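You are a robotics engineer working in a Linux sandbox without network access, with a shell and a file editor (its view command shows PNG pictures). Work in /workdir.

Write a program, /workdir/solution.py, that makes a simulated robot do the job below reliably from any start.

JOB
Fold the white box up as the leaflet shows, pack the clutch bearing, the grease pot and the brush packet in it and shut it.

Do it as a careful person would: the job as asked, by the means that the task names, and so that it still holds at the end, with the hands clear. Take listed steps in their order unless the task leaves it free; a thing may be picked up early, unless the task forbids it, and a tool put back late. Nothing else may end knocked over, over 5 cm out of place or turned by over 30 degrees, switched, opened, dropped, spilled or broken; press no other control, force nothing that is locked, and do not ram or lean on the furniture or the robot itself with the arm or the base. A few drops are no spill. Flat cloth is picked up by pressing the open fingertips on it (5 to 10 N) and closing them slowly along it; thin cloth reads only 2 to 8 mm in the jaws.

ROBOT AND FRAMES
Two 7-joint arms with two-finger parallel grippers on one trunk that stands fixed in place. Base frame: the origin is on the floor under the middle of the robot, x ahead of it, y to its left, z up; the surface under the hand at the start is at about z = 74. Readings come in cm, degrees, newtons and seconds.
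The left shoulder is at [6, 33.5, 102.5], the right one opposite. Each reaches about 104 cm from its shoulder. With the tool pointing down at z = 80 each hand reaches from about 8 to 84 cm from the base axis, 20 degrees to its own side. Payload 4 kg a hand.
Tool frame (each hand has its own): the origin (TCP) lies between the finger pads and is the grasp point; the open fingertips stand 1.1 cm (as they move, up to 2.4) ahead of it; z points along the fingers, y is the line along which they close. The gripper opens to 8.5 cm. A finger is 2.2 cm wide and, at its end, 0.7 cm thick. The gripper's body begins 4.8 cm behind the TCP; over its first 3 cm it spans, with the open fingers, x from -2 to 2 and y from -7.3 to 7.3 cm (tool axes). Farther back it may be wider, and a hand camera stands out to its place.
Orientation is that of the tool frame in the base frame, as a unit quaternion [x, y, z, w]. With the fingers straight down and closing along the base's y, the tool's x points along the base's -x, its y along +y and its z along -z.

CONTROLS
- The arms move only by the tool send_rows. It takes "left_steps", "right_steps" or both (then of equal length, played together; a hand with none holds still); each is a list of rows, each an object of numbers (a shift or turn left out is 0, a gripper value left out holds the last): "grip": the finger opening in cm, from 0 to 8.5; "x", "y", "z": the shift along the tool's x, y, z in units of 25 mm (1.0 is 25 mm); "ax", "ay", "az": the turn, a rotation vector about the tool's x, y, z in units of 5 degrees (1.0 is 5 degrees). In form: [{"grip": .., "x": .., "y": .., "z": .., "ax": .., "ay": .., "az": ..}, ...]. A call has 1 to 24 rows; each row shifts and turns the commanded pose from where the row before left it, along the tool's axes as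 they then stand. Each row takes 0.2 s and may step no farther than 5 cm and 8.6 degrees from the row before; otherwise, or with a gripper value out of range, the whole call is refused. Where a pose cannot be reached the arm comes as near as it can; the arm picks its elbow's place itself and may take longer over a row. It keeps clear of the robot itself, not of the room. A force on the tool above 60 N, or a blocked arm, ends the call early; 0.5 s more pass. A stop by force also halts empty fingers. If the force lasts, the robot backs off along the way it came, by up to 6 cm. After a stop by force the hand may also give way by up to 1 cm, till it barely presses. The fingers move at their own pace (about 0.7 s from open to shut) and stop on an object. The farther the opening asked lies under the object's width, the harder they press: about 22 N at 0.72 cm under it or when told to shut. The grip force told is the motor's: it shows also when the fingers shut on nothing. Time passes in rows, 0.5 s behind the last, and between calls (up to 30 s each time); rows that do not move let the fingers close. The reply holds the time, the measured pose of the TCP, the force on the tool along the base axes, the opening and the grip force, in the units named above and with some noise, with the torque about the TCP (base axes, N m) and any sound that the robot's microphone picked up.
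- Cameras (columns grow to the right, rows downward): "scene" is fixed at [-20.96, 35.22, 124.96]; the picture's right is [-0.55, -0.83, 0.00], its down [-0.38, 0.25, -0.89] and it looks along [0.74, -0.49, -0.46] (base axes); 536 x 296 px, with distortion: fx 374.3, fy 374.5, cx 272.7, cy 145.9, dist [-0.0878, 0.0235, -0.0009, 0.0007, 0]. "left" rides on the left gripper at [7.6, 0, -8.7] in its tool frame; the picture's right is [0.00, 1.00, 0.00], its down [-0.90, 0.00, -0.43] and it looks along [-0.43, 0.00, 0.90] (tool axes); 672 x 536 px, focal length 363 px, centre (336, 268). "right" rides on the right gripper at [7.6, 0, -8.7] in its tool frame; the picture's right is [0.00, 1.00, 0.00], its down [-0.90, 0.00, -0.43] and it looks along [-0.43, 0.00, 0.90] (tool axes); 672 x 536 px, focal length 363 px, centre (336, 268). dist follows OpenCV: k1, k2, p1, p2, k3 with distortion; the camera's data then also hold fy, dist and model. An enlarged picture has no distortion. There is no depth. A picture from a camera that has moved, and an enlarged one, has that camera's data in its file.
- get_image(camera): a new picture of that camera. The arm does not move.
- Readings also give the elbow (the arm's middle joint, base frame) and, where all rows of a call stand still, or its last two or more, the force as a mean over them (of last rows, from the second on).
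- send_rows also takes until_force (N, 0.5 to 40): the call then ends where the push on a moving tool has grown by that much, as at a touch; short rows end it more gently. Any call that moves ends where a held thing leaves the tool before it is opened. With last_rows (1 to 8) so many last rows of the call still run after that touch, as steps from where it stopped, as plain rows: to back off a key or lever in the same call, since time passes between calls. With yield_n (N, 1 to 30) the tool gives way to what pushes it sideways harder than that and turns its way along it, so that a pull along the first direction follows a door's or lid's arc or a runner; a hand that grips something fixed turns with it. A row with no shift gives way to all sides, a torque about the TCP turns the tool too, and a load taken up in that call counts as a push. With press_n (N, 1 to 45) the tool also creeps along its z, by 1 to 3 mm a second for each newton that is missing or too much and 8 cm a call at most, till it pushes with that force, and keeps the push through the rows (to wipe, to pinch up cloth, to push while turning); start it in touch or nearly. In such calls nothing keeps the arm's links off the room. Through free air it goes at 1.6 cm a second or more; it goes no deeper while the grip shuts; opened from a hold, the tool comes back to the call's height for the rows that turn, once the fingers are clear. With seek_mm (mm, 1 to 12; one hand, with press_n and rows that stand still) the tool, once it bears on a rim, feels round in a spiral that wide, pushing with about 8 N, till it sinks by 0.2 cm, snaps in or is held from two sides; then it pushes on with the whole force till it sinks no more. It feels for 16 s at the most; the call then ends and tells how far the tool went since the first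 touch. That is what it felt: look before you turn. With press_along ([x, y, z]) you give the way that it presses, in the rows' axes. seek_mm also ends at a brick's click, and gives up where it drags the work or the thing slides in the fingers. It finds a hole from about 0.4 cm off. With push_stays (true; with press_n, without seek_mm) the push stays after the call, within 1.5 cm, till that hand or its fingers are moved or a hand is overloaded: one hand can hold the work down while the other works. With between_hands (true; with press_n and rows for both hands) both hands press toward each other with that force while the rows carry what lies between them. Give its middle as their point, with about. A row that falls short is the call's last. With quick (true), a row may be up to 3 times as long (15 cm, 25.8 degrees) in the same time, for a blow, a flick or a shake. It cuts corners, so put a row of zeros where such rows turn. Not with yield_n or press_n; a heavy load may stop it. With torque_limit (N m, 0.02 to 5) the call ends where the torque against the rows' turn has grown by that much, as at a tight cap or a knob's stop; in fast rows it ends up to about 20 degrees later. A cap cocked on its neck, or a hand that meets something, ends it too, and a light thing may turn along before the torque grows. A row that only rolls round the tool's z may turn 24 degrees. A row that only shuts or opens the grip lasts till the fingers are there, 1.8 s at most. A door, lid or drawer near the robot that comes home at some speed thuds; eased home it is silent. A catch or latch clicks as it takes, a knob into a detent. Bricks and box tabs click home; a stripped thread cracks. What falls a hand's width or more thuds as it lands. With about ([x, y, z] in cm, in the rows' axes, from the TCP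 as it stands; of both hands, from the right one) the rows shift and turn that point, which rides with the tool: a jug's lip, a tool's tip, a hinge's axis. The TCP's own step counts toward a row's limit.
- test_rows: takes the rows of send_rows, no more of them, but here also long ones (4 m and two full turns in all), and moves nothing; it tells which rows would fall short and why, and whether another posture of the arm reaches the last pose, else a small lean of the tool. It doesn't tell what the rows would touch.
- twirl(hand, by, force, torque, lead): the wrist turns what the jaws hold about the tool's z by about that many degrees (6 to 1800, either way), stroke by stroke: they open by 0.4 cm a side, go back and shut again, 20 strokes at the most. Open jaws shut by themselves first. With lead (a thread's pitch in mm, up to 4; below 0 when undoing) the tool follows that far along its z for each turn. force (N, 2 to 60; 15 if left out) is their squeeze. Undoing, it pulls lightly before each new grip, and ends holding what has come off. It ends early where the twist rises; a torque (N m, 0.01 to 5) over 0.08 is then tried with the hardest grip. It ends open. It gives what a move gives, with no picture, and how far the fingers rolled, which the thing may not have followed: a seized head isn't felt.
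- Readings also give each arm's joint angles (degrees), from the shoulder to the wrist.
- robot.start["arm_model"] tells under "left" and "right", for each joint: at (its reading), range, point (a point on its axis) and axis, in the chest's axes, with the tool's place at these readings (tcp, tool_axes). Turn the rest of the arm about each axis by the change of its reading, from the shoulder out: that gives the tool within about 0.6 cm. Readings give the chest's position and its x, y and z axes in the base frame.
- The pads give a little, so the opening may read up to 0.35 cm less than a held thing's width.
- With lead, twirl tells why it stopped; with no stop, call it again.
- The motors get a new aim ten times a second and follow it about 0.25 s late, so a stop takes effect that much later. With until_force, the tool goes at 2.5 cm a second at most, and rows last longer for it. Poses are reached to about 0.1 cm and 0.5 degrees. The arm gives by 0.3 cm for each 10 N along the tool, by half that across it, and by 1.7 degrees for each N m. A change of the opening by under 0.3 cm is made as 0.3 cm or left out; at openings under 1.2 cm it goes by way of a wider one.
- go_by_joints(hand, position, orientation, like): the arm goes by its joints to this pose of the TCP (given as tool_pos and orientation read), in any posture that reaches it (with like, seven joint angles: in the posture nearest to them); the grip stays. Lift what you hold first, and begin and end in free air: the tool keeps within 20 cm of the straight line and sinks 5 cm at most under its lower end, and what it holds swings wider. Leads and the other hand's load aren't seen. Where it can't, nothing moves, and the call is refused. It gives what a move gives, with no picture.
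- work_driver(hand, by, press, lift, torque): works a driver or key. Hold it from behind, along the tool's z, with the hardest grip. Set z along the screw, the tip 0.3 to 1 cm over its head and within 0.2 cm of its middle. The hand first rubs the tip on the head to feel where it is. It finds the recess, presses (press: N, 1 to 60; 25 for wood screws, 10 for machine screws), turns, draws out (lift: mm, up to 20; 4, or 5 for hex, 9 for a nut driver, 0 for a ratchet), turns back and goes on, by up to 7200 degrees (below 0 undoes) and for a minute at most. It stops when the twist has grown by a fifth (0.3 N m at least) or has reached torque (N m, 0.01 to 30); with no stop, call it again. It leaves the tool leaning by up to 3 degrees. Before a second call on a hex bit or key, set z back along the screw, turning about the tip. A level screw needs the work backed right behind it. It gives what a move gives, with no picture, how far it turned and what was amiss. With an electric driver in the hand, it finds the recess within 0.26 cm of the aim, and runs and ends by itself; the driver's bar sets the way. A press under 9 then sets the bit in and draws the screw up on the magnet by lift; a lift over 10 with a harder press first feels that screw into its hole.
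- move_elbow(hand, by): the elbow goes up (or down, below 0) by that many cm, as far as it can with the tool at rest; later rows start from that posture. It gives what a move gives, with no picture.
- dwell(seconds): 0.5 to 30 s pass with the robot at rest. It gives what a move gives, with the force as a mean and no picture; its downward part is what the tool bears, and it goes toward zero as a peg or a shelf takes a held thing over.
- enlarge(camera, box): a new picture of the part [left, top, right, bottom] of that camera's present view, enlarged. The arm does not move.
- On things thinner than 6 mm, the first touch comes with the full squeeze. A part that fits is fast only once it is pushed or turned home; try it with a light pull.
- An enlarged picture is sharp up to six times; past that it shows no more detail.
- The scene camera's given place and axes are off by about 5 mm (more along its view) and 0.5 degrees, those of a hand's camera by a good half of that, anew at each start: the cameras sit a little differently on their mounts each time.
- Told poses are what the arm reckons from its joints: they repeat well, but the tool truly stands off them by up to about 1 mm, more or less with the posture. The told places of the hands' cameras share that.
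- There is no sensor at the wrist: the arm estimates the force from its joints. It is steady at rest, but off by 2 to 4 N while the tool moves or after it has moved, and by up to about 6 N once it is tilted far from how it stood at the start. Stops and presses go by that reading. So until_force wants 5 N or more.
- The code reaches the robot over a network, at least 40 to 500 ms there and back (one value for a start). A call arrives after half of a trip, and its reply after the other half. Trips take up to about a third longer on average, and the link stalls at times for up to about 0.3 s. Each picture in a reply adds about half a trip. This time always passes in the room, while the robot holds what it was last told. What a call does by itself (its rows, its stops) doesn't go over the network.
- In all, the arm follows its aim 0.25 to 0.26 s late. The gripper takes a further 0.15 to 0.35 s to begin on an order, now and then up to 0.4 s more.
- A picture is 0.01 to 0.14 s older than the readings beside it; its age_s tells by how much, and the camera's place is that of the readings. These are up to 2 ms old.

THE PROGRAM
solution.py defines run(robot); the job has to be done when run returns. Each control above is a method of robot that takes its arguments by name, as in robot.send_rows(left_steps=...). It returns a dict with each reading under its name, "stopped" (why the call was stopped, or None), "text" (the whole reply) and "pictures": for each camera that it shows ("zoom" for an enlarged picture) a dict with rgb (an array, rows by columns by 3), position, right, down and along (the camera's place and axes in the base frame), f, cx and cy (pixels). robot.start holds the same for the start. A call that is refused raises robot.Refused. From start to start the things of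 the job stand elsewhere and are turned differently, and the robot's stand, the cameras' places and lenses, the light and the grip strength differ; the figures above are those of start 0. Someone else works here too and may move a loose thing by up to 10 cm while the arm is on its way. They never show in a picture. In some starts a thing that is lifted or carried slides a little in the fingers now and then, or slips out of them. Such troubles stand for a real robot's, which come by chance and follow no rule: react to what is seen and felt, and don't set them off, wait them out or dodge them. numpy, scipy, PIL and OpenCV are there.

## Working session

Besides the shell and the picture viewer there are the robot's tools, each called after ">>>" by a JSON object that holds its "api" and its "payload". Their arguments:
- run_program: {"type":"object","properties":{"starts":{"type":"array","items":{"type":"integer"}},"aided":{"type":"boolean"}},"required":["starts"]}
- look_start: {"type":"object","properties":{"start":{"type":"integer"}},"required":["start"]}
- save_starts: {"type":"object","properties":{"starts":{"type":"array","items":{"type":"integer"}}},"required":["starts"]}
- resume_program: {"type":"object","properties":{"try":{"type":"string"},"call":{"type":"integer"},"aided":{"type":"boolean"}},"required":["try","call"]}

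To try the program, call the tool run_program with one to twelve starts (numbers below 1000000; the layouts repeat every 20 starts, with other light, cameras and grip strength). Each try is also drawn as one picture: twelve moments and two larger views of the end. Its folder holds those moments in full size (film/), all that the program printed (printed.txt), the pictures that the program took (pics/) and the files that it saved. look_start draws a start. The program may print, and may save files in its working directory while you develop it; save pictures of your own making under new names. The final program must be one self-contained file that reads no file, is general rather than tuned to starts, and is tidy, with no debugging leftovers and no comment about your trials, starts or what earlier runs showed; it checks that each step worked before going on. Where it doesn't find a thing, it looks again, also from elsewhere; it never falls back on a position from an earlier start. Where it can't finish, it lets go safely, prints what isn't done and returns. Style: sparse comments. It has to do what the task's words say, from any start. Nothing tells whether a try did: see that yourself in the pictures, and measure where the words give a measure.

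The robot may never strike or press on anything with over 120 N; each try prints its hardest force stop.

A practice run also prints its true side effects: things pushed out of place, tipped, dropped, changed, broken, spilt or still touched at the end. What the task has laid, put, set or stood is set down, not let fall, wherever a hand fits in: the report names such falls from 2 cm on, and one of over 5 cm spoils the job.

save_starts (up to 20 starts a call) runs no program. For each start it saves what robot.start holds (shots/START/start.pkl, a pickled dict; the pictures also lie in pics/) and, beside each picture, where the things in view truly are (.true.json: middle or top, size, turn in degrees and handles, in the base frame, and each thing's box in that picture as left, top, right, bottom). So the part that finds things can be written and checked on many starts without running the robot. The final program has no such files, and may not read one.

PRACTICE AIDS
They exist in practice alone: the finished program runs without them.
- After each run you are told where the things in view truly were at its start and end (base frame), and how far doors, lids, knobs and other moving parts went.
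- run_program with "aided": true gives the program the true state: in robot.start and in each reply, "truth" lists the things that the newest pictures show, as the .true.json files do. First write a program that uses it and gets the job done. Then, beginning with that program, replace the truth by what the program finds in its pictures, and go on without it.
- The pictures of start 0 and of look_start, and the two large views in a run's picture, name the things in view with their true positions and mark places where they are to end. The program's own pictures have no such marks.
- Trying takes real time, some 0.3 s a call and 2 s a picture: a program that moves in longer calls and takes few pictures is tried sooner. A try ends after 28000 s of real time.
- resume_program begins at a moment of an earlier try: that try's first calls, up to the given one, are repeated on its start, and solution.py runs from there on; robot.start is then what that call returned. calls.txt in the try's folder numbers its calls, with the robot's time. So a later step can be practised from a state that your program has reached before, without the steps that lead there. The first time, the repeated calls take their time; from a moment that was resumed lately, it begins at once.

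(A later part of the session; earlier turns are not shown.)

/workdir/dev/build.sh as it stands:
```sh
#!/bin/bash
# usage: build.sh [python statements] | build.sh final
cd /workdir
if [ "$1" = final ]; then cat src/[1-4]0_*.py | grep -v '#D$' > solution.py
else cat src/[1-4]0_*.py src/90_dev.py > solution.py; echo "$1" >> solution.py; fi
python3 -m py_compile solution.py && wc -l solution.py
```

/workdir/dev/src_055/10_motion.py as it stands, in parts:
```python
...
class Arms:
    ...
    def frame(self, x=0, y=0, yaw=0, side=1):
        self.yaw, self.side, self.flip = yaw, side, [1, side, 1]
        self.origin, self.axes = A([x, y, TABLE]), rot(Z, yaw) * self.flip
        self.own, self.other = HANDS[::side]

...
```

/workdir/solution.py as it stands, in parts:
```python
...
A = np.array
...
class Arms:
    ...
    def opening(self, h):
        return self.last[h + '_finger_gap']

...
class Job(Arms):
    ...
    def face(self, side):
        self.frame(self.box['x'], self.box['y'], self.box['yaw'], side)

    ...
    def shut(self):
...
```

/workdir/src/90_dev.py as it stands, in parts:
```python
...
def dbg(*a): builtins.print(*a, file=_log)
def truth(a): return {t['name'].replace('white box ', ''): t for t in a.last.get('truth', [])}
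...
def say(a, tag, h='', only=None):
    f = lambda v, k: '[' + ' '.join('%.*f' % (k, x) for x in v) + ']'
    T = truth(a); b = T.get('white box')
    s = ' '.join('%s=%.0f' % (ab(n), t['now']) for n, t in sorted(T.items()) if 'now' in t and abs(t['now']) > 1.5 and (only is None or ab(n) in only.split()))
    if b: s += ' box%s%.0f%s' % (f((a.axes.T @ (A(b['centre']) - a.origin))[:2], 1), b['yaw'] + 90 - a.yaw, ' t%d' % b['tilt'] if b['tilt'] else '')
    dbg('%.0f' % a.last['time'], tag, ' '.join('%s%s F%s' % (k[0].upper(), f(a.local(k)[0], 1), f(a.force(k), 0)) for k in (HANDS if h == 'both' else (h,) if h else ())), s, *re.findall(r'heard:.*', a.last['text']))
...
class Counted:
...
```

View /workdir/runs/064_start2101/film.png

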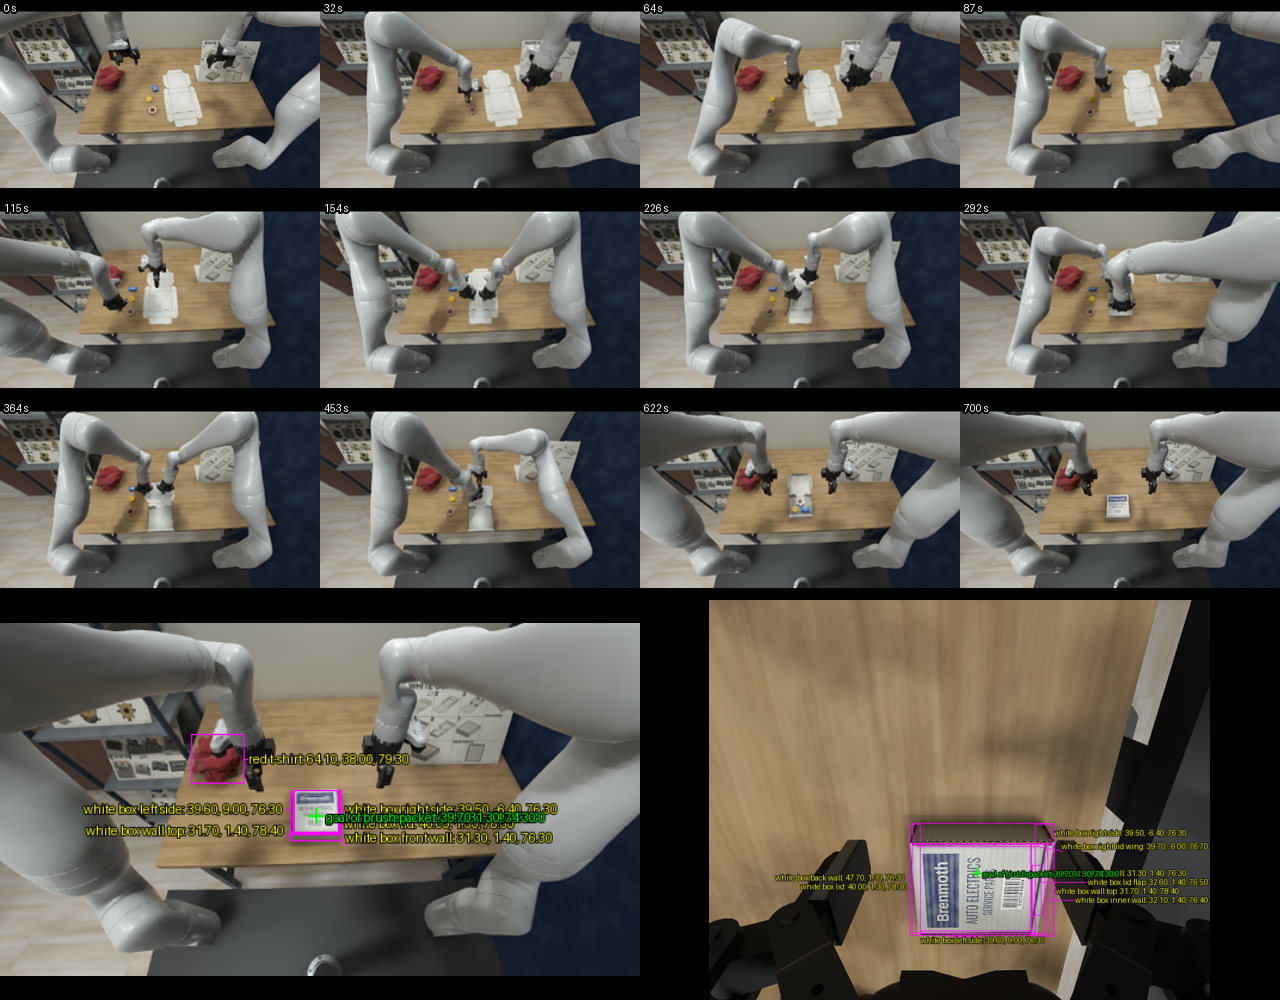

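```bash
cd /workdir && python3 -c "
from PIL import Image
import glob
n=['318_left','355_left','356_right','361_left','362_right','399_left']
ims=[Image.open(f'runs/064_start2101/pics/{k}.png').resize((560,447)) for k in n]
W=Image.new('RGB',(560*3,447*2))
for i,m in enumerate(ims): W.paste(m,(560*(i%3),447*(i//3)))
W.save('/tmp/m.png')"; ls runs/064_start2101/film; sed -n 270,312p runs/064_start2101/calls.txt; cat src/90_dev.py; grep -n '#D$' src/*.py
```

```text
00_0s.png
01_32s.png
02_64s.png
03_87s.png
04_115s.png
05_154s.png
06_226s.png
07_292s.png
08_364s.png
09_453s.png
10_622s.png
11_700s.png
270 533.2 s send_rows
271 536.2 s send_rows
272 537.6 s send_rows
273 538.7 s send_rows
274 539.7 s send_rows
275 539.8 s get_image
276 545.3 s send_rows
277 547.0 s send_rows
278 548.2 s send_rows
279 550.6 s send_rows
280 552.0 s send_rows
281 554.4 s send_rows
282 555.6 s send_rows
283 560.2 s dwell
284 562.0 s send_rows
285 563.3 s send_rows
286 565.1 s send_rows
287 567.1 s send_rows
288 572.5 s send_rows
289 574.3 s send_rows
290 576.9 s send_rows
291 578.2 s send_rows
292 581.2 s send_rows
293 582.8 s send_rows
294 583.8 s send_rows
295 584.6 s send_rows
296 585.4 s send_rows
297 586.4 s send_rows
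298 587.4 s send_rows
299 588.5 s send_rows
300 590.3 s send_rows
301 592.3 s send_rows
302 593.3 s send_rows
303 594.1 s send_rows
304 594.9 s send_rows
305 596.1 s send_rows
306 608.7 s dwell
307 611.1 s send_rows
308 612.4 s send_rows
309 615.2 s send_rows
310 615.3 s get_image
311 615.5 s get_image
312 620.3 s send_rows


import builtins, pickle
_log = open('log.txt', 'w', buffering=1)
np.set_printoptions(precision=2, suppress=True, linewidth=200)
RETRIES, STOP, RESUME = 9, 99, None
def dbg(*a): builtins.print(*a, file=_log)
def truth(a): return {t['name'].replace('white box ', ''): t for t in a.last.get('truth', [])}
TN = {'front': 'front wall', 'rim': 'wall top', 'inner': 'inner wall', 'back': 'back wall', 'flap': 'lid flap', 'left wing': 'left lid wing', 'right wing': 'right lid wing'}
ab = lambda n: ''.join(w[0] for w in n.split()).upper() if ' ' in n else n
def say(a, tag, h='', only=None):
    f = lambda v, k: '[' + ' '.join('%.*f' % (k, x) for x in v) + ']'
    T = truth(a); b = T.get('white box')
    s = ' '.join('%s=%.0f' % (ab(n), t['now']) for n, t in sorted(T.items()) if 'now' in t and abs(t['now']) > 1.5 and (only is None or ab(n) in only.split()))
    if b: s += ' box%s%.0f%s' % (f((a.axes.T @ (A(b['centre']) - a.origin))[:2], 1), b['yaw'] + 90 - a.yaw, ' t%d' % b['tilt'] if b['tilt'] else '')
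    dbg('%.0f' % a.last['time'], tag, ' '.join('%s%s F%s' % (k[0].upper(), f(a.local(k)[0], 1), f(a.force(k), 0)) for k in (HANDS if h == 'both' else (h,) if h else ())), s, *re.findall(r'heard:.*', a.last['text']))
def seen(a, box, share, creases, far, mount):
    T = truth(a); b = T.get('white box')
    err = A([box['x'], box['y'], box['yaw']]) - (A([*b['centre'][:2], b['yaw'] + 90]) if b else 0)
    dbg('%.0f' % a.last['time'], '  see#%d' % a.robot.n, 'far' if far else '', err, 'sh %.2f' % share, ' '.join('%s %.0f/%.0f' % (ab(TN.get(n, n)), box[n], T.get(TN.get(n, n), {}).get('now', -99)) for n in creases), ' '.join(map(str, a.mounts.values())) if mount else '')
    pickle.dump(dict(before=a.box, box=box, creases=creases, mounts=a.mounts, truth=T), open('see%03d.pkl' % a.robot.n, 'wb'))
def seen_items(a, found):
    T = truth(a)
    dbg('     items#%d' % a.robot.n, ' '.join('%s%s' % (n.split()[1], p - A(T[n]['centre'][:2]) if n in T else p) for n, (p, t) in found.items()))
def dump_map(a):
    im = np.dstack([a.free * 160] * 3).astype(np.uint8)
    i, j = np.round(a.site - a.places[0, 0]).astype(int)
    cv2.rectangle(im, (j - 27, i - 5), (j + 21, i + 32), (0, 0, 255))
    cv2.imwrite('map.png', im[::-1, ::-1])
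class Counted:
    def __init__(self, robot, n=0): self.r, self.n, self.start, self.Refused = robot, n, robot.start, robot.Refused
    def __getattr__(self, k):
        def call(**kw):
            out = getattr(self.r, k)(**kw); self.n += 1
            return out
        return call
def resumed(job):
    job.robot = Counted(job.robot)
    if not RESUME: return job, 0
    d = pickle.load(open(RESUME, 'rb'))
    job.sited = d['number'] > 0; job.__dict__.update(d['job']); job.robot.n = d['n']
    return job, d['number']
def begin(job, number, text, skip):
    if number < skip: return True
    dbg('== %d %s, call %d, t %.0f' % (number, text, job.robot.n, job.last['time']))
    pickle.dump(dict(job={k: v for k, v in job.__dict__.items() if k not in ('robot', 'last', 'surveyed')}, n=job.robot.n, number=number), open('step%02d.pkl' % number, 'wb'))
    if number >= STOP: raise SystemExit
def notes(a):
    odd = [l for l in a.last['text'].split('\n') if l.strip() and not re.match(r'(left|right)_|(left|right) joints allow|chest|time:|heard|stopped in|stops so far|head pan|truth|picture', l)]
    if odd: dbg('  note#%d' % a.robot.n, ' | '.join(odd)[:300])
src/10_motion.py:88:        notes(self)  #D
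src/10_motion.py:137:            dbg('  ! stopped', why[:110])  #D
src/10_motion.py:147:            if miss > .3: dbg('  ! off', h, round(miss, 2), self.last[h + '_joint angles'], [l for l in self.last['text'].split('\n') if not re.match('left|right|chest|time', l)])  #D
src/10_motion.py:170:            dbg('settled', h, self.last['time'], self.last[h + '_joint angles'], self.last['stopped'])  #D
src/10_motion.py:172:            dbg('refused', h, e)  #D
src/40_job.py:35:            seen(self, box, share, creases, far, calibrate)  #D
src/40_job.py:64:        seen_items(self, found)  #D
src/40_job.py:99:        dbg('edge', self.edge, 'site', self.site, 'blocked', blocked.flat[cost.argmin()]); dump_map(self)  #D
src/40_job.py:205:        say(self, 'grip %s %.2f' % (name, self.opening(h)), h, '')  #D
src/40_job.py:222:        say(self, 'put %s' % name, h, '')  #D
src/40_job.py:271:            say(self, 'slid', h, '')  #D
src/40_job.py:292:        say(self, 'front grip %.2f' % self.opening(h), h, 'FW')  #D
src/40_job.py:323:        say(self, 'in %.0f' % idle, h, '')  #D
src/40_job.py:326:        say(self, 'in %.2f' % preload, h, '')  #D
src/40_job.py:335:        say(self, 'arc', h, 'LS RS LLW RLW LF')  #D
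src/40_job.py:348:        say(self, 'rel', h, 'LS RS LLW RLW LF')  #D
src/40_job.py:351:        say(self, 'over', h, 'LS RS LLW RLW LF')  #D
src/40_job.py:382:        say(self, 'ear', '', 'LS RS LFE RFE LBE RBE')  #D
src/40_job.py:416:        say(self, 'in', h, 'FW WT IW')  #D
src/40_job.py:419:        say(self, 'duck', h, 'FW WT IW')  #D
src/40_job.py:421:        say(self, 'up', h, 'FW WT IW')  #D
src/40_job.py:433:        say(self, 'creased', h, 'FW WT IW LS RS LFE RFE')  #D
src/40_job.py:435:        say(self, 'rel', h, 'FW WT IW LS RS LFE RFE')  #D
src/40_job.py:451:            say(self, 'roll %.2f %.2f' % (self.gap[h], self.opening(h)), h, 'FW WT IW')  #D
src/40_job.py:461:            say(self, 'squeeze %.2f %.2f' % (self.gap[h], self.opening(h)), h, 'FW WT IW')  #D
src/40_job.py:465:            say(self, 'reopen %.2f %.2f' % (self.gap[h], self.opening(h)), h, 'FW WT IW')  #D
src/40_job.py:471:                say(self, 'drag %.2f' % self.opening(h), h, 'FW WT IW')  #D
src/40_job.py:497:                say(self, 'seat', h, 'FW WT IW')  #D
src/40_job.py:569:        say(self, 'wing grip %.2f' % self.opening(h), h, 'BW lid LLW RLW')  #D
src/40_job.py:574:        say(self, 'top %.2f' % self.opening(h), h, 'BW lid LLW RLW')  #D
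src/40_job.py:581:        say(self, 'lifted', h, 'BW lid LLW RLW')  #D
src/40_job.py:586:        only = 'BW lid LLW RLW LF LS RS'  #D
src/40_job.py:594:        say(self, 'up', 'both', only)  #D
src/40_job.py:600:        say(self, 'near', 'both', only)  #D
src/40_job.py:603:        say(self, 'squeezed', 'both', only)  #D
src/40_job.py:606:            say(self, 'down', 'both', only)  #D
src/40_job.py:613:        say(self, 'unroll', own, only)  #D
src/40_job.py:625:            say(self, 'down', h, 'BW lid LLW RLW LF')  #D
src/40_job.py:656:    job, skip = resumed(job)  #D
src/40_job.py:658:        if begin(job, number, text, skip): continue  #D
src/40_job.py:667:                say(job, 'TROUBLE %s' % trouble, 'both')  #D
src/40_job.py:668:                if job.attempt >= RETRIES: return  #D
src/40_job.py:673:    say(job, 'END')  #D
```

View /tmp/m.png

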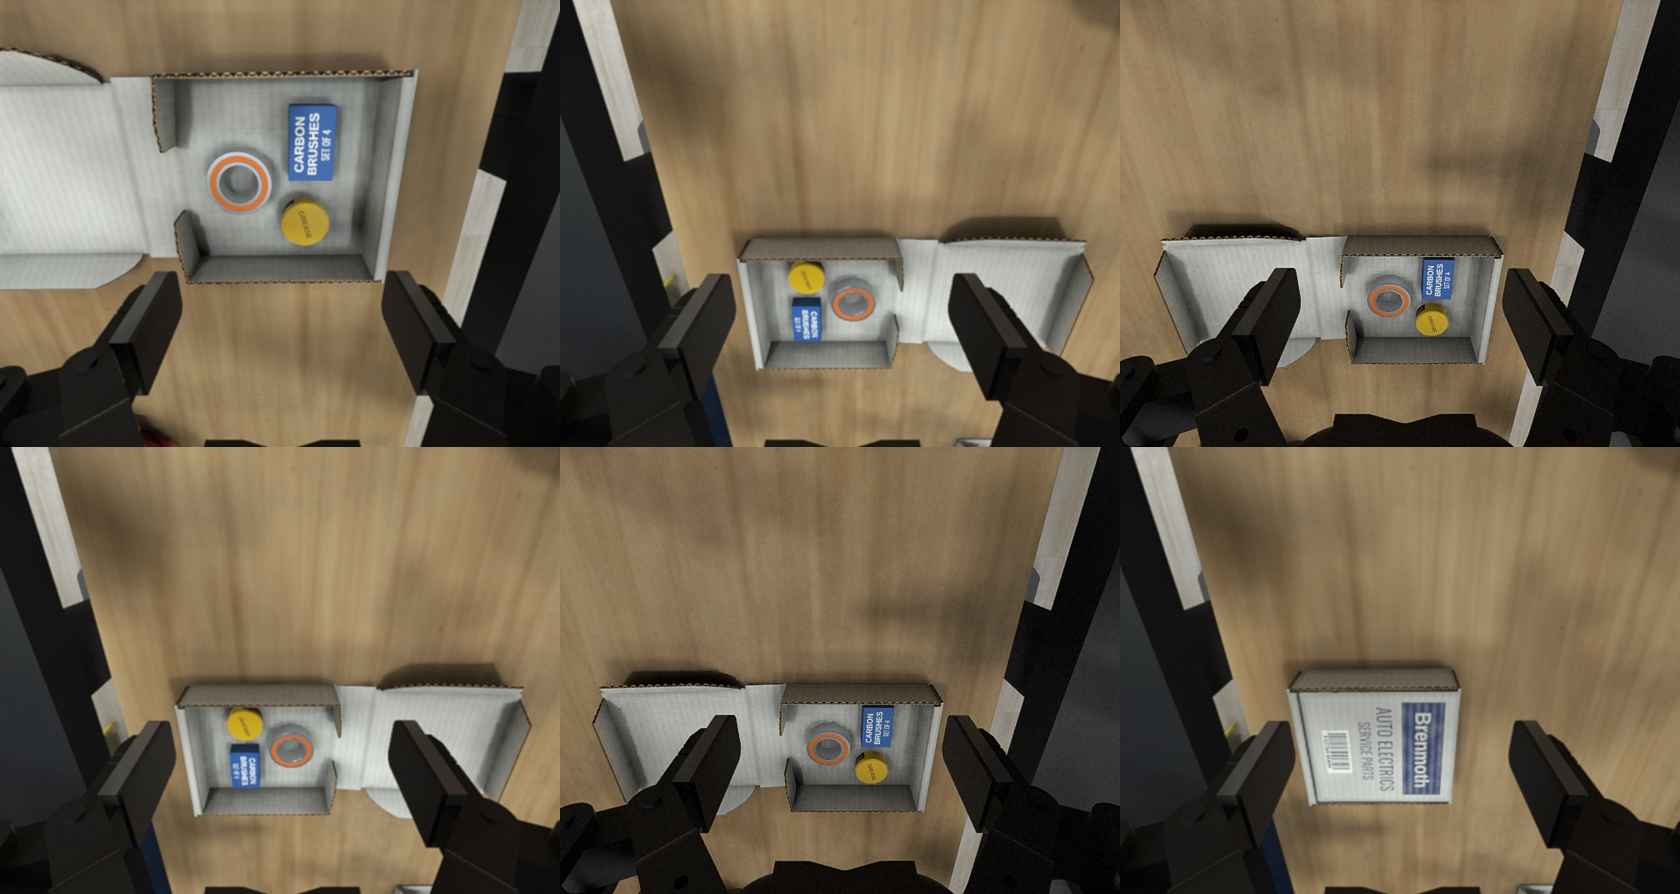

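```bash
cd /workdir && cp solution.py dev/final_064.py && cp -r src dev/src_064 && cat > dev/r1.py <<'EOF'

def run(robot):
    job = Job(robot); job.robot = Counted(robot, 275)
    T = truth(job); b = T['white box']
    job.box = dict(x=b['centre'][0], y=b['centre'][1], yaw=b['yaw'] + 90)
    job.box.update({'left side': 90, 'right side': 90, 'left front ear': 90, 'right front ear': 90, 'left back ear': 82, 'right back ear': 82, 'front': 90, 'rim': 82, 'inner': 97, 'left wing': 52, 'right wing': 52, 'flap': 100})
    job.site = A([45, 1.]); job.lead = 1; job.sited = True
    job.face(1)
    say(job, 'start', 'both')
    send = job.send
    def loud(*a, **k):
        out = send(*a, **k); say(job, '   #%d %.2f' % (job.robot.n, job.opening('left')), 'left', 'BW lid LLW RLW LF'); return out
    job.send = loud
    try: job.shut()
    except Trouble as e: dbg('TROUBLE', e)
EOF
dev/build.sh "$(cat dev/r1.py)"
```

```text
1197 solution.py
```

>>> {"api": "resume_program", "payload": {"try": "064_start2101", "call": 275, "aided": true}}

```text
start 2101: the program ran to its end; ended at 613 s after 35 calls; force stops 0; side effects: none; picture: runs/065_start2101/film.png
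truly, at the start (base frame, cm): white box middle [43.5, -15.4, 74.1], turned -86.0 degrees; clutch bearing middle [37.6, 4.8, 74.9], turned -81.0 degrees; white box inside top [43.7, -15.4, 74.3], turned -86.0 degrees; grease pot middle [46.2, 7.5, 74.9], turned 108.0 degrees; brush packet middle [55.8, 3.2, 74.9], turned 14.0 degrees; white box right back ear middle [54.4, -24.4, 74.1], turned to 0.0 degrees (shut 90.0, open 0.0); white box right side middle [44.3, -25.2, 74.1], turned to 0.0 degrees (shut 90.0, open 0.0); box leaflet middle [70.0, -51.3, 87.3], turned -91.0 degrees; white box right lid wing middle [64.4, -22.7, 74.1], turned to 0.0 degrees (shut 90.0, open 0.0); white box back wall middle [53.8, -14.7, 74.1], turned to -0.0 degrees (shut 90.0, open 0.0); white box right front ear middle [33.8, -26.0, 74.1], turned to -0.0 degrees (shut 90.0, open 0.0); white box lid middle [63.5, -13.9, 74.1], turned to 0.0 degrees (shut 90.0, open 0.0); red t-shirt middle [64.1, 38.0, 79.3], its own corners (two of the hem, then the upper outer ends) [[73.5, 35.2, 74.2], [68.7, 37.1, 74.1], [73.9, 46.1, 75.3], [71.9, 42.7, 74.4]], the middle of its top edge [61.6, 37.7, 83.3], 11% lying open; white box front wall middle [33.3, -16.2, 74.1], turned to -0.0 degrees (shut 90.0, open 0.0); white box left back ear middle [53.0, -4.9, 74.1], turned to 0.0 degrees (shut 90.0, open 0.0); white box wall top middle [30.8, -16.4, 74.1], turned to 0.0 degrees (shut 90.0, open 0.0)
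truly, at the end (base frame, cm): white box inside top [39.7, -1.1, 74.3], turned -89.0 degrees; white box right lid wing middle [39.8, -8.4, 76.6], turned to 87.3 degrees (shut 90.0, open 0.0); white box right side middle [39.6, -8.8, 76.3], turned to 89.4 degrees (shut 90.0, open 0.0); white box left lid wing middle [39.5, 6.1, 76.6], turned to 87.3 degrees (shut 90.0, open 0.0); white box left side middle [39.3, 6.5, 76.3], turned to 89.5 degrees (shut 90.0, open 0.0); white box lid middle [39.9, -1.1, 78.2], turned to 90.6 degrees (shut 90.0, open 0.0); white box wall top middle [31.6, -1.3, 78.4], turned to 81.6 degrees (shut 90.0, open 0.0); white box back wall middle [47.6, -1.0, 76.3], turned to 90.6 degrees (shut 90.0, open 0.0); white box lid flap middle [32.6, -1.3, 76.4], turned to 99.7 degrees (shut 90.0, open 0.0); white box inner wall middle [32.0, -1.3, 76.4], turned to 97.3 degrees (shut 90.0, open 0.0); white box front wall middle [31.3, -1.3, 76.3], turned to 89.4 degrees (shut 90.0, open 0.0); red t-shirt middle [64.1, 38.0, 79.3], its own corners (two of the hem, then the upper outer ends) [[73.5, 35.2, 74.2], [68.7, 37.1, 74.1], [73.9, 46.1, 75.3], [71.9, 42.7, 74.4]], the middle of its top edge [61.6, 37.7, 83.3], 11% lying open
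truly, parts that move: white box right back ear turns from 90 (shut) to 0 (open) degrees: 0 at the start, -57.4 to 148.3 on the way, 90 at the end; white box right side turns from 90 (shut) to 0 (open) degrees: 0 at the start, 0 to 154 on the way, 89.4 at the end; white box right lid wing turns from 90 (shut) to 0 (open) degrees: 0 at the start, 0 to 99.4 on the way, 87.3 at the end; white box back wall turns from 90 (shut) to 0 (open) degrees: -0 at the start, -0.1 to 90.6 on the way, 90.6 at the end; white box right front ear turns from 90 (shut) to 0 (open) degrees: -0 at the start, -57.4 to 147.1 on the way, 89.5 at the end; white box lid turns from 90 (shut) to 0 (open) degrees: 0 at the start, -12.8 to 90.6 on the way, 90.6 at the end; white box front wall turns from 90 (shut) to 0 (open) degrees: -0 at the start, -0 to 90.6 on the way, 89.4 at the end; white box left back ear turns from 90 (shut) to 0 (open) degrees: 0 at the start, -55.4 to 147.2 on the way, 90 at the end
```

```bash
cd /workdir && d=$(ls -d runs/* | tail -1); echo $d; cut -c1-170 $d/log.txt
```

```text
runs/065_start2101
540 start L[-0.0 0.2 15.1] F[2 1 -0] R[-8.1 -21.7 14.0] F[1 1 0] FW=89 IW=98 LBE=83 LFE=90 LS=90 RBE=82 RFE=90 RS=90 WT=81 box[0.0 0.0]0
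543    #276 0.00 L[14.1 16.0 12.0] F[1 0 -1] LLW=50 box[0.0 0.0]0
544    #277 0.00 L[14.1 16.0 12.0] F[1 1 -1] LLW=50 box[0.0 0.0]0
546    #278 0.00 L[14.1 16.0 12.0] F[1 0 -1] LLW=50 box[0.0 0.0]0
546 front grip 0.95 R[-7.8 -4.1 2.2] F[2 3 0] FW=90 box[0.0 0.0]0
548    #279 5.00 L[18.5 7.2 0.9] F[-0 2 -1] LLW=50 LF=100 box[0.0 0.0]0
549    #280 0.32 L[18.7 6.8 1.6] F[-2 1 5] LLW=89 LF=100 box[0.1 -0.1]-1
549 wing grip 0.32 L[18.7 6.8 1.6] F[-2 1 5] LLW=89 box[0.1 -0.1]-1
552    #281 0.27 L[9.8 7.5 10.2] F[10 4 3] BW=76 LLW=89 lid=-13 LF=100 box[-0.5 0.0]1
557 top 0.27 L[9.8 7.5 10.2] F[10 5 3] BW=76 LLW=89 lid=-13 box[-0.5 0.0]1
558    #283 0.27 L[15.0 7.4 7.4] F[3 3 -0] BW=43 LLW=89 lid=-12 LF=100 box[-0.4 0.0]0
560    #284 4.96 L[14.7 7.2 7.4] F[0 1 0] BW=34 LLW=51 LF=100 box[0.1 0.0]0
562    #285 0.00 L[16.1 15.9 16.0] F[0 1 -2] BW=34 LLW=51 LF=100 box[0.1 0.0]0
562 lifted L[16.1 15.9 16.0] F[0 1 -2] BW=34 LLW=51 box[0.1 0.0]0
564    #286 0.00 L[29.9 4.1 2.7] F[0 3 -0] LLW=51 LF=100 box[0.1 0.0]0
570    #287 0.00 L[5.1 4.2 16.2] F[3 1 1] LLW=51 lid=19 LF=100 RLW=52 box[0.0 0.1]0
571    #288 0.00 L[2.9 2.3 14.0] F[-0 2 -1] BW=91 LLW=51 lid=31 LF=100 RLW=52 box[0.0 0.1]0
571 up L[2.9 2.3 14.0] F[-0 2 -1] R[-7.8 -4.0 2.2] F[2 0 0] BW=91 LLW=51 lid=31 LF=100 RLW=52 RS=90 box[0.0 0.1]0
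574    #289 8.16 L[1.6 6.1 12.6] F[1 2 -2] LLW=51 lid=31 LF=100 box[0.0 0.1]0
575    #290 8.16 L[1.6 6.1 12.6] F[1 3 -2] LLW=51 lid=31 LF=100 box[0.0 0.1]0
578    #291 8.16 L[1.6 6.0 12.6] F[2 2 -2] BW=91 LLW=51 lid=31 LF=100 RLW=52 box[-0.1 0.1]0
578 near L[1.6 6.0 12.6] F[2 2 -2] R[-0.8 -11.7 11.2] F[1 1 0] BW=91 LLW=51 LS=90 lid=31 LF=100 RLW=52 RS=90 box[-0.1 0.1]0
580    #292 5.92 L[0.8 4.5 12.0] F[4 7 -2] BW=91 LLW=94 lid=35 LF=100 RLW=96 box[0.3 -0.1]-2 t1
580 squeezed L[0.8 4.5 12.0] F[4 7 -2] R[-1.4 -8.0 10.4] F[-3 -4 -0] BW=91 LLW=94 LS=90 lid=35 LF=100 RLW=96 RS=90 box[0.3 -0.1]-2 t1
581    #293 5.88 L[-0.2 4.5 11.2] F[5 6 -2] LLW=94 lid=40 LF=100 RLW=98 box[-0.2 -0.1]0
581 down L[-0.2 4.5 11.2] F[5 6 -2] R[-1.8 -8.0 9.5] F[-2 -2 2] LLW=94 LS=90 lid=40 LF=100 RLW=98 RS=90 box[-0.2 -0.1]0
582    #294 5.80 L[-0.9 4.6 10.6] F[3 7 -1] LLW=94 lid=44 LF=100 RLW=98 box[-0.3 -0.1]0
582 down L[-0.9 4.6 10.6] F[3 7 -1] R[-2.2 -7.9 8.8] F[-1 -3 3] LLW=94 LS=90 lid=44 LF=100 RLW=98 RS=90 box[-0.3 -0.1]0
582    #295 5.80 L[-1.3 4.5 10.0] F[4 7 -1] LLW=94 lid=48 LF=100 RLW=98 box[-0.3 -0.1]1
582 down L[-1.3 4.5 10.0] F[4 7 -1] R[-2.4 -8.0 8.1] F[-0 -2 2] LLW=94 LS=90 lid=48 LF=100 RLW=98 RS=90 box[-0.3 -0.1]1
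584    #296 5.80 L[-1.9 4.5 9.0] F[4 6 -2] LLW=94 lid=54 LF=100 RLW=98 box[-0.3 -0.1]1
584 down L[-1.9 4.5 9.0] F[4 6 -2] R[-2.8 -7.9 6.9] F[0 -1 3] LLW=94 LS=90 lid=54 LF=100 RLW=98 RS=90 box[-0.3 -0.1]1
585    #297 5.80 L[-2.3 4.5 7.7] F[3 6 -1] LLW=94 lid=61 LF=100 RLW=99 box[-0.3 -0.2]0
585 down L[-2.3 4.5 7.7] F[3 6 -1] R[-3.0 -7.9 5.6] F[2 -2 2] LLW=94 LS=90 lid=61 LF=100 RLW=99 RS=90 box[-0.3 -0.2]0
586    #298 7.07 L[-2.4 5.3 7.9] F[2 2 -1] LLW=87 lid=61 LF=100 RLW=87 box[-0.3 0.2]0
587    #299 7.07 L[-2.3 5.3 7.8] F[3 3 -2] BW=91 LLW=87 lid=62 LF=100 RLW=87 box[-0.3 0.2]0
589    #300 2.69 L[-1.9 3.6 8.5] F[0 3 -3] BW=91 LLW=87 lid=67 LF=100 RLW=87 box[-0.6 -0.5]1
589 unroll L[-1.9 3.6 8.5] F[0 3 -3] BW=91 LLW=87 LS=90 lid=67 LF=100 RLW=87 box[-0.6 -0.5]1
590    #301 2.69 L[-2.4 3.6 7.1] F[2 2 -0] BW=91 LLW=87 lid=75 LF=100 RLW=87 box[-0.6 -0.5]1
590 down L[-2.4 3.6 7.1] F[2 2 -0] BW=91 LLW=87 lid=75 LF=100 RLW=87 box[-0.6 -0.5]1
591    #302 2.69 L[-2.6 3.6 6.3] F[0 2 2] BW=91 LLW=87 lid=80 LF=100 RLW=87 box[-0.6 -0.5]1
591 down L[-2.6 3.6 6.3] F[0 2 2] BW=91 LLW=87 lid=80 LF=100 RLW=87 box[-0.6 -0.5]1
592    #303 2.69 L[-2.7 3.7 5.6] F[2 3 3] BW=91 LLW=87 lid=84 LF=100 box[-0.6 -0.5]1
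592 down L[-2.7 3.7 5.6] F[2 3 3] BW=91 LLW=87 lid=84 LF=100 box[-0.6 -0.5]1
593    #304 2.69 L[-2.8 3.6 4.5] F[1 2 4] BW=91 LLW=87 lid=90 LF=100 box[-0.6 -0.5]1
593 down L[-2.8 3.6 4.5] F[1 2 4] BW=91 LLW=87 lid=90 LF=100 box[-0.6 -0.5]1
608    #306 2.69 L[-3.0 4.0 10.0] F[2 2 -2] BW=91 LLW=87 lid=91 LF=100 box[-0.6 -0.5]1
610    #307 2.69 L[0.1 14.0 14.0] F[0 0 -1] BW=91 LLW=87 lid=91 LF=100 RLW=87 box[-0.6 -0.5]1
612    #308 8.48 L[2.1 15.9 20.0] F[2 0 -0] BW=91 LLW=87 lid=91 RLW=87 box[-0.6 -0.5]1
612   see#310  [ 0.07 -0.11 -0.58] sh 0.51  
612   see#310 far [ 0.07 -0.11 -0.58] sh 0.51  
612   see#310 far [ 0.07 -0.11 -0.58] sh 0.51  
612   see#310  [ 0.08 -0.23 -0.09] sh 0.45 lid 97/91 LLW 87/87 RLW 88/87 
612   see#310 far [ 0.08 -0.23 -0.09] sh 0.45 lid 97/91 LLW 87/87 RLW 88/87 
612   see#310 far [ 0.08 -0.23 -0.09] sh 0.45 lid 97/91 LLW 87/87 RLW 88/87 
```

```bash
cd /workdir && cat > dev/r2.py <<'EOF'

def run(robot):
    job = Job(robot); job.robot = Counted(robot, 0)
    for cam in ('scene', 'left', 'right'):
        job.last.update(robot.get_image(camera=cam))
        T = truth(job); b = T.get('white box')
        if b: job.frame(b['centre'][0], b['centre'][1], b['yaw'] + 90)
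        say(job, cam + ' %.2f' % job.opening('left'), 'both')
EOF
dev/build.sh "$(cat dev/r2.py)"
```

```text
1190 solution.py
```

>>> {"api": "resume_program", "payload": {"try": "064_start2101", "call": 281, "aided": true}}

```text
start 2101: the program ran to its end; ended at 555 s after 3 calls; force stops 0; side effects: spares box front is still touched; spares box inner is still touched; spares box right dust is still touched; picture: runs/066_start2101/film.png
truly, at the start (base frame, cm): white box middle [43.5, -15.4, 74.1], turned -86.0 degrees; clutch bearing middle [37.6, 4.8, 74.9], turned -81.0 degrees; white box inside top [43.7, -15.4, 74.3], turned -86.0 degrees; grease pot middle [46.2, 7.5, 74.9], turned 108.0 degrees; brush packet middle [55.8, 3.2, 74.9], turned 14.0 degrees; white box right back ear middle [54.4, -24.4, 74.1], turned to 0.0 degrees (shut 90.0, open 0.0); white box right side middle [44.3, -25.2, 74.1], turned to 0.0 degrees (shut 90.0, open 0.0); box leaflet middle [70.0, -51.3, 87.3], turned -91.0 degrees; white box right lid wing middle [64.4, -22.7, 74.1], turned to 0.0 degrees (shut 90.0, open 0.0); white box back wall middle [53.8, -14.7, 74.1], turned to -0.0 degrees (shut 90.0, open 0.0); white box right front ear middle [33.8, -26.0, 74.1], turned to -0.0 degrees (shut 90.0, open 0.0); white box lid middle [63.5, -13.9, 74.1], turned to 0.0 degrees (shut 90.0, open 0.0); red t-shirt middle [64.1, 38.0, 79.3], its own corners (two of the hem, then the upper outer ends) [[73.5, 35.2, 74.2], [68.7, 37.1, 74.1], [73.9, 46.1, 75.3], [71.9, 42.7, 74.4]], the middle of its top edge [61.6, 37.7, 83.3], 11% lying open; white box front wall middle [33.3, -16.2, 74.1], turned to -0.0 degrees (shut 90.0, open 0.0); white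 box left back ear middle [53.0, -4.9, 74.1], turned to 0.0 degrees (shut 90.0, open 0.0); white box wall top middle [30.8, -16.4, 74.1], turned to 0.0 degrees (shut 90.0, open 0.0)
truly, at the end (base frame, cm): white box middle [39.5, -0.5, 74.2], turned -91.0 degrees; clutch bearing middle [42.8, -0.6, 75.2], turned -81.0 degrees; white box inside top [39.7, -0.5, 74.3], turned -91.0 degrees; grease pot middle [37.7, 3.0, 75.2], turned 106.0 degrees; brush packet middle [37.2, -3.5, 75.2], turned -92.0 degrees; white box left front ear middle [31.8, 4.6, 76.3], turned to 90.0 degrees (shut 90.0, open 0.0); white box right lid wing middle [50.4, -8.0, 86.1], turned to 89.0 degrees (shut 90.0, open 0.0); white box wall top middle [31.8, -0.4, 78.4], turned to 81.4 degrees (shut 90.0, open 0.0); white box inner wall middle [32.1, -0.4, 76.4], turned to 99.1 degrees (shut 90.0, open 0.0); white box front wall middle [31.4, -0.4, 76.3], turned to 90.6 degrees (shut 90.0, open 0.0); white box lid middle [51.9, -0.8, 85.2], turned to -13.7 degrees (shut 90.0, open 0.0); white box left side middle [39.7, 7.1, 76.3], turned to 89.9 degrees (shut 90.0, open 0.0); white box right back ear middle [47.3, -6.0, 76.3], turned to 88.6 degrees (shut 90.0, open 0.0); white box lid flap middle [53.6, -0.8, 92.5], turned to 99.8 degrees (shut 90.0, open 0.0); white box back wall middle [48.1, -0.7, 76.2], turned to 77.9 degrees (shut 90.0, open 0.0); white box right side middle [39.4, -8.2, 76.3], turned to 89.6 degrees (shut 90.0, open 0.0)
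truly, parts that move: white box right back ear turns from 90 (shut) to 0 (open) degrees: 0 at the start, 0 to 88.6 on the way, 88.6 at the end; white box right side turns from 90 (shut) to 0 (open) degrees: 0 at the start, 0 to 90 on the way, 89.6 at the end; white box right lid wing turns from 90 (shut) to 0 (open) degrees: 0 at the start, 0 to 89.3 on the way, 89 at the end; white box back wall turns from 90 (shut) to 0 (open) degrees: -0 at the start, -0 to 77.9 on the way, 77.9 at the end; white box right front ear turns from 90 (shut) to 0 (open) degrees: -0 at the start, -0 to 90 on the way, 90 at the end; white box lid turns from 90 (shut) to 0 (open) degrees: 0 at the start, -13.7 to 0 on the way, -13.7 at the end; white box front wall turns from 90 (shut) to 0 (open) degrees: -0 at the start, -0 to 90.6 on the way, 90.6 at the end; white box left back ear turns from 90 (shut) to 0 (open) degrees: 0 at the start, 0 to 83.2 on the way, 83.2 at the end
```

```bash
cd /workdir && d=$(ls -d runs/* | tail -1); echo $d; cut -c1-250 $d/log.txt; ls $d/pics; grep -h -A2 "wing grip" runs/05[6-9]*/log.txt runs/06[0-3]*/log.txt | cut -c1-140 | grep -v '^--' | head -70
```

```text
runs/066_start2101
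555 scene 0.95 L[-7.7 4.2 2.2] F[-3 5 1] R[10.3 -7.3 10.1] F[7 1 3] BW=78 FW=91 IW=99 LS=90 lid=-14 LF=100 RBE=89 RFE=90 RLW=89 RS=90 WT=81 box[0.0 0.0]0
555 left 0.95 L[-7.7 4.2 2.2] F[-3 5 1] R[10.3 -7.3 10.1] F[7 1 3] BW=78 FW=91 IW=99 LFE=90 LLW=50 LS=90 lid=-14 LF=100 RBE=89 RS=90 WT=81 box[0.0 0.0]0
555 right 0.95 L[-7.7 4.2 2.2] F[-3 5 1] R[10.3 -7.3 10.1] F[7 1 3] BW=78 FW=91 IW=99 LFE=90 LS=90 lid=-14 LF=100 RBE=89 RLW=89 RS=90 WT=81 box[0.0 0.0]0
328_scene.json
328_scene.png
329_left.json
329_left.png
330_right.json
330_right.png
562 wing grip 0.32 L[18.5 6.9 1.3] F[-1 -1 2] LLW=89 box[0.2 -0.1]-0
570 top 0.32 L[9.5 7.3 10.0] F[5 4 1] BW=72 LLW=89 box[-0.3 -0.1]1
575 lifted L[16.0 16.0 15.9] F[1 -2 -2] BW=32 LLW=50 box[0.2 -0.2]-0
622 wing grip 0.32 L[18.5 6.9 1.3] F[-1 -2 7] LLW=89 box[0.2 -0.2]-1
630 top 0.28 L[9.6 7.3 10.1] F[4 1 2] BW=77 LLW=90 lid=-12 box[-0.6 -0.0]1
636 lifted L[16.0 16.0 15.9] F[-1 -1 1] BW=34 LLW=52 box[0.0 -0.1]0
542 wing grip 0.29 L[18.5 6.8 1.5] F[-2 -3 8] LLW=89 box[0.0 -0.2]-1
549 top 0.32 L[9.6 7.3 10.1] F[4 2 4] BW=75 LLW=88 lid=-12 box[-0.7 -0.2]1
554 lifted L[16.0 15.9 16.0] F[-1 -1 0] BW=32 LLW=51 box[0.0 -0.2]0
555 wing grip 0.27 L[18.5 6.9 1.4] F[0 -2 5] LLW=89 box[0.1 -0.2]-1
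562 top 0.31 L[9.6 7.3 10.2] F[8 2 -2] BW=74 LLW=89 lid=-5 box[-0.4 -0.2]1
567 lifted L[16.0 15.9 16.0] F[-2 -0 -0] BW=32 LLW=52 box[0.0 -0.2]0
526 wing grip 0.32 R[18.4 7.0 1.3] F[-1 0 5] RLW=89 box[-0.0 -0.0]1
533 top 0.32 R[9.4 7.4 10.1] F[6 4 1] BW=72 RLW=89 box[-0.4 -0.0]-1
538 lifted R[15.9 16.0 16.0] F[1 1 1] BW=32 RLW=53 box[-0.0 0.1]-0
573 wing grip 0.28 L[18.4 7.0 1.1] F[-2 -0 3] LLW=90 box[0.1 -0.2]-0
580 top 0.28 L[9.7 7.2 10.2] F[5 2 2] BW=78 LLW=90 lid=-13 box[-0.7 -0.0]2 t1
586 lifted L[16.0 15.9 15.9] F[-0 -2 2] BW=34 LLW=54 box[0.0 -0.1]-0
650 wing grip 0.33 L[18.5 7.1 1.3] F[-2 1 5] LLW=90 box[0.2 0.0]-0
658 top 0.29 L[9.8 7.3 10.1] F[10 4 -1] BW=91 LLW=90 lid=-36 box[-0.6 0.1]2 t1
665 lifted L[15.9 16.0 15.9] F[0 1 1] BW=40 LLW=52 box[0.1 -0.1]-0
768 wing grip 0.29 L[18.6 6.9 1.2] F[-2 -2 4] LLW=89 box[0.0 -0.2]-1
776 top 0.32 L[9.5 7.3 10.2] F[6 3 1] BW=74 LLW=89 lid=-2 box[-0.3 -0.1]0
782 lifted L[16.0 15.9 16.0] F[-0 -1 0] BW=33 LLW=56 box[0.0 -0.2]0
704 wing grip 0.29 L[18.5 6.9 1.4] F[-2 1 7] LLW=89 box[0.0 -0.2]-1
712 top 0.29 L[9.7 7.4 10.2] F[6 4 3] BW=78 LLW=88 lid=-15 box[-0.7 -0.2]1
718 lifted L[16.0 16.0 16.0] F[1 3 1] BW=34 LLW=52 box[0.0 -0.2]0
```

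>>> {"api": "resume_program", "payload": {"try": "064_start2101", "call": 287, "aided": true}}

```text
start 2101: the program ran to its end; ended at 571 s after 3 calls; force stops 0; side effects: spares box front is still touched; spares box inner is still touched; picture: runs/067_start2101/film.png
truly, at the start (base frame, cm): white box middle [43.5, -15.4, 74.1], turned -86.0 degrees; clutch bearing middle [37.6, 4.8, 74.9], turned -81.0 degrees; white box inside top [43.7, -15.4, 74.3], turned -86.0 degrees; grease pot middle [46.2, 7.5, 74.9], turned 108.0 degrees; brush packet middle [55.8, 3.2, 74.9], turned 14.0 degrees; white box right back ear middle [54.4, -24.4, 74.1], turned to 0.0 degrees (shut 90.0, open 0.0); white box right side middle [44.3, -25.2, 74.1], turned to 0.0 degrees (shut 90.0, open 0.0); box leaflet middle [70.0, -51.3, 87.3], turned -91.0 degrees; white box right lid wing middle [64.4, -22.7, 74.1], turned to 0.0 degrees (shut 90.0, open 0.0); white box back wall middle [53.8, -14.7, 74.1], turned to -0.0 degrees (shut 90.0, open 0.0); white box right front ear middle [33.8, -26.0, 74.1], turned to -0.0 degrees (shut 90.0, open 0.0); white box lid middle [63.5, -13.9, 74.1], turned to 0.0 degrees (shut 90.0, open 0.0); red t-shirt middle [64.1, 38.0, 79.3], its own corners (two of the hem, then the upper outer ends) [[73.5, 35.2, 74.2], [68.7, 37.1, 74.1], [73.9, 46.1, 75.3], [71.9, 42.7, 74.4]], the middle of its top edge [61.6, 37.7, 83.3], 11% lying open; white box front wall middle [33.3, -16.2, 74.1], turned to -0.0 degrees (shut 90.0, open 0.0); white box left back ear middle [53.0, -4.9, 74.1], turned to 0.0 degrees (shut 90.0, open 0.0); white box wall top middle [30.8, -16.4, 74.1], turned to 0.0 degrees (shut 90.0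, open 0.0)
truly, at the end (base frame, cm): white box middle [40.1, -0.6, 74.2], turned -90.0 degrees; clutch bearing middle [43.4, -0.6, 75.2], turned -80.0 degrees; white box inside top [40.3, -0.6, 74.3], turned -90.0 degrees; grease pot middle [38.2, 3.0, 75.2], turned 107.0 degrees; brush packet middle [37.8, -3.5, 75.2], turned -91.0 degrees; white box left front ear middle [32.3, 4.5, 76.3], turned to 89.5 degrees (shut 90.0, open 0.0); white box wall top middle [32.3, -0.5, 78.4], turned to 81.5 degrees (shut 90.0, open 0.0); white box inner wall middle [32.6, -0.5, 76.4], turned to 99.1 degrees (shut 90.0, open 0.0); white box front wall middle [32.0, -0.5, 76.3], turned to 89.5 degrees (shut 90.0, open 0.0); white box lid flap middle [62.2, -0.8, 87.5], turned to 99.8 degrees (shut 90.0, open 0.0); white box left side middle [40.2, 7.1, 76.3], turned to 89.9 degrees (shut 90.0, open 0.0); white box lid middle [57.5, -0.7, 81.7], turned to -1.3 degrees (shut 90.0, open 0.0); white box right lid wing middle [56.8, -8.9, 82.8], turned to 52.2 degrees (shut 90.0, open 0.0); white box right side middle [40.1, -8.3, 76.3], turned to 89.6 degrees (shut 90.0, open 0.0); white box left back ear middle [48.2, 4.6, 76.2], turned to 85.4 degrees (shut 90.0, open 0.0); white box left lid wing middle [57.0, 7.5, 82.8], turned to 50.5 degrees (shut 90.0, open 0.0)
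truly, parts that move: white box right back ear turns from 90 (shut) to 0 (open) degrees: 0 at the start, 0 to 90 on the way, 85.2 at the end; white box right side turns from 90 (shut) to 0 (open) degrees: 0 at the start, 0 to 89.6 on the way, 89.6 at the end; white box right lid wing turns from 90 (shut) to 0 (open) degrees: 0 at the start, 0 to 89.4 on the way, 52.2 at the end; white box back wall turns from 90 (shut) to 0 (open) degrees: -0 at the start, -0 to 90.6 on the way, 40.5 at the end; white box right front ear turns from 90 (shut) to 0 (open) degrees: -0 at the start, -0 to -0 on the way, -0 at the end; white box lid turns from 90 (shut) to 0 (open) degrees: 0 at the start, -13.7 to 0 on the way, -1.3 at the end; white box front wall turns from 90 (shut) to 0 (open) degrees: -0 at the start, -0 to 90.6 on the way, 89.5 at the end; white box left back ear turns from 90 (shut) to 0 (open) degrees: 0 at the start, 0 to 85.5 on the way, 85.4 at the end
```

```bash
cd /workdir && d=$(ls -d runs/* | tail -1); echo $d; cut -c1-250 $d/log.txt; python3 -c "
from PIL import Image
import glob
ims=[Image.open(k) for k in sorted(glob.glob('$d/pics/*.png'))]
W=Image.new('RGB',(672*2+536,536))
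x=0
for m in ims: W.paste(m,(x,0)); x+=m.width
W.save('/tmp/m.png')"
```

```text
runs/067_start2101
570 scene 0.95 L[-7.8 4.2 2.2] F[2 2 -2] R[28.1 -4.3 6.1] F[1 1 -1] FW=90 IW=99 LBE=86 LFE=90 LLW=50 LS=90 LF=100 RLW=52 RS=90 WT=82 box[0.0 0.0]0
570 left 0.95 L[-7.8 4.2 2.2] F[2 2 -2] R[28.1 -4.3 6.1] F[1 1 -1] FW=90 IW=99 LBE=86 LFE=90 LLW=50 LS=90 LF=100 RLW=52 RS=90 WT=82 box[0.0 0.0]0
570 right 0.95 L[-7.8 4.2 2.2] F[2 2 -2] R[28.1 -4.3 6.1] F[1 1 -1] FW=90 IW=99 LBE=85 LFE=90 LLW=50 LS=90 LF=100 RLW=52 RS=90 WT=82 box[0.0 0.0]0
```

View /tmp/m.png

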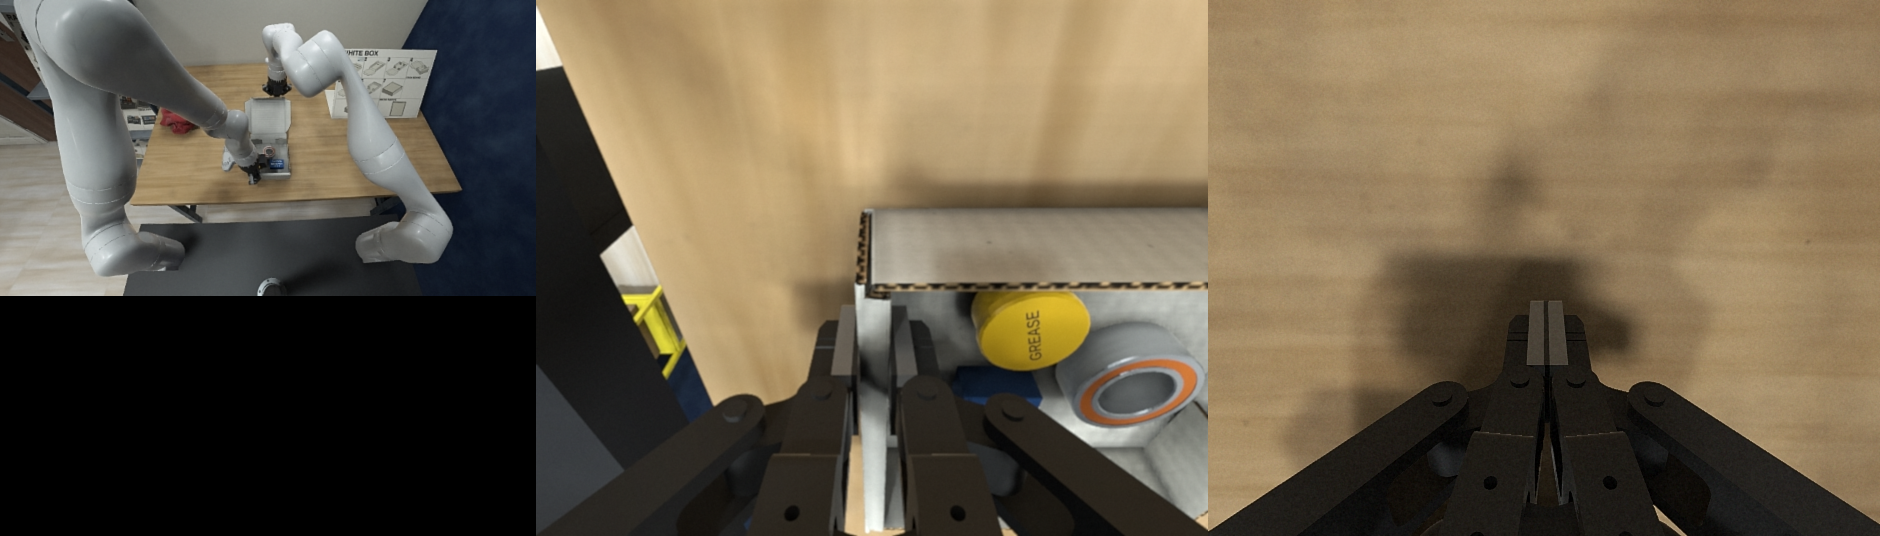

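```bash
cd /workdir && ls dev | head -80; ls runs/00[0-3]*/pics | head -40; python3 - <<'EOF'
from PIL import Image, ImageDraw
import glob
W=Image.new('RGB',(336*5,268*2))
for i,d in enumerate(sorted(glob.glob('runs/064_*'))):
    P=sorted(glob.glob(d+'/pics/*.png'))
    k=len(P)-1
    while 'right' in P[k]: k-=2
    m=Image.open(P[k]).resize((336,268)); ImageDraw.Draw(m).text((4,4),d[5:],fill='yellow')
    W.paste(m,(336*(i%5),268*(i//5)))
W.save('/tmp/m.png')
EOF
```

```text
base.py
brief.sh
build.sh
cases.pkl
e1.py
e2.py
e3.py
e4.py
e5.py
e6.py
e7.py
final_064.py
final_1.py
key.sh
lib.py
lifts.sh
log.sh
old
ov.py
r1.py
r2.py
reg.py
s8_retry.pkl
sheet.py
src_048
src_055
src_064
sum.sh
t1.py
t10.py
t11.py
t12.py
t13.py
t14.py
t15.py
t2.py
t3.py
t4.py
t5.py
t6.py
t7.py
t8.py
t9.py
vis.pyls: cannot access 'runs/00[0-3]*/pics': No such file or directory
```

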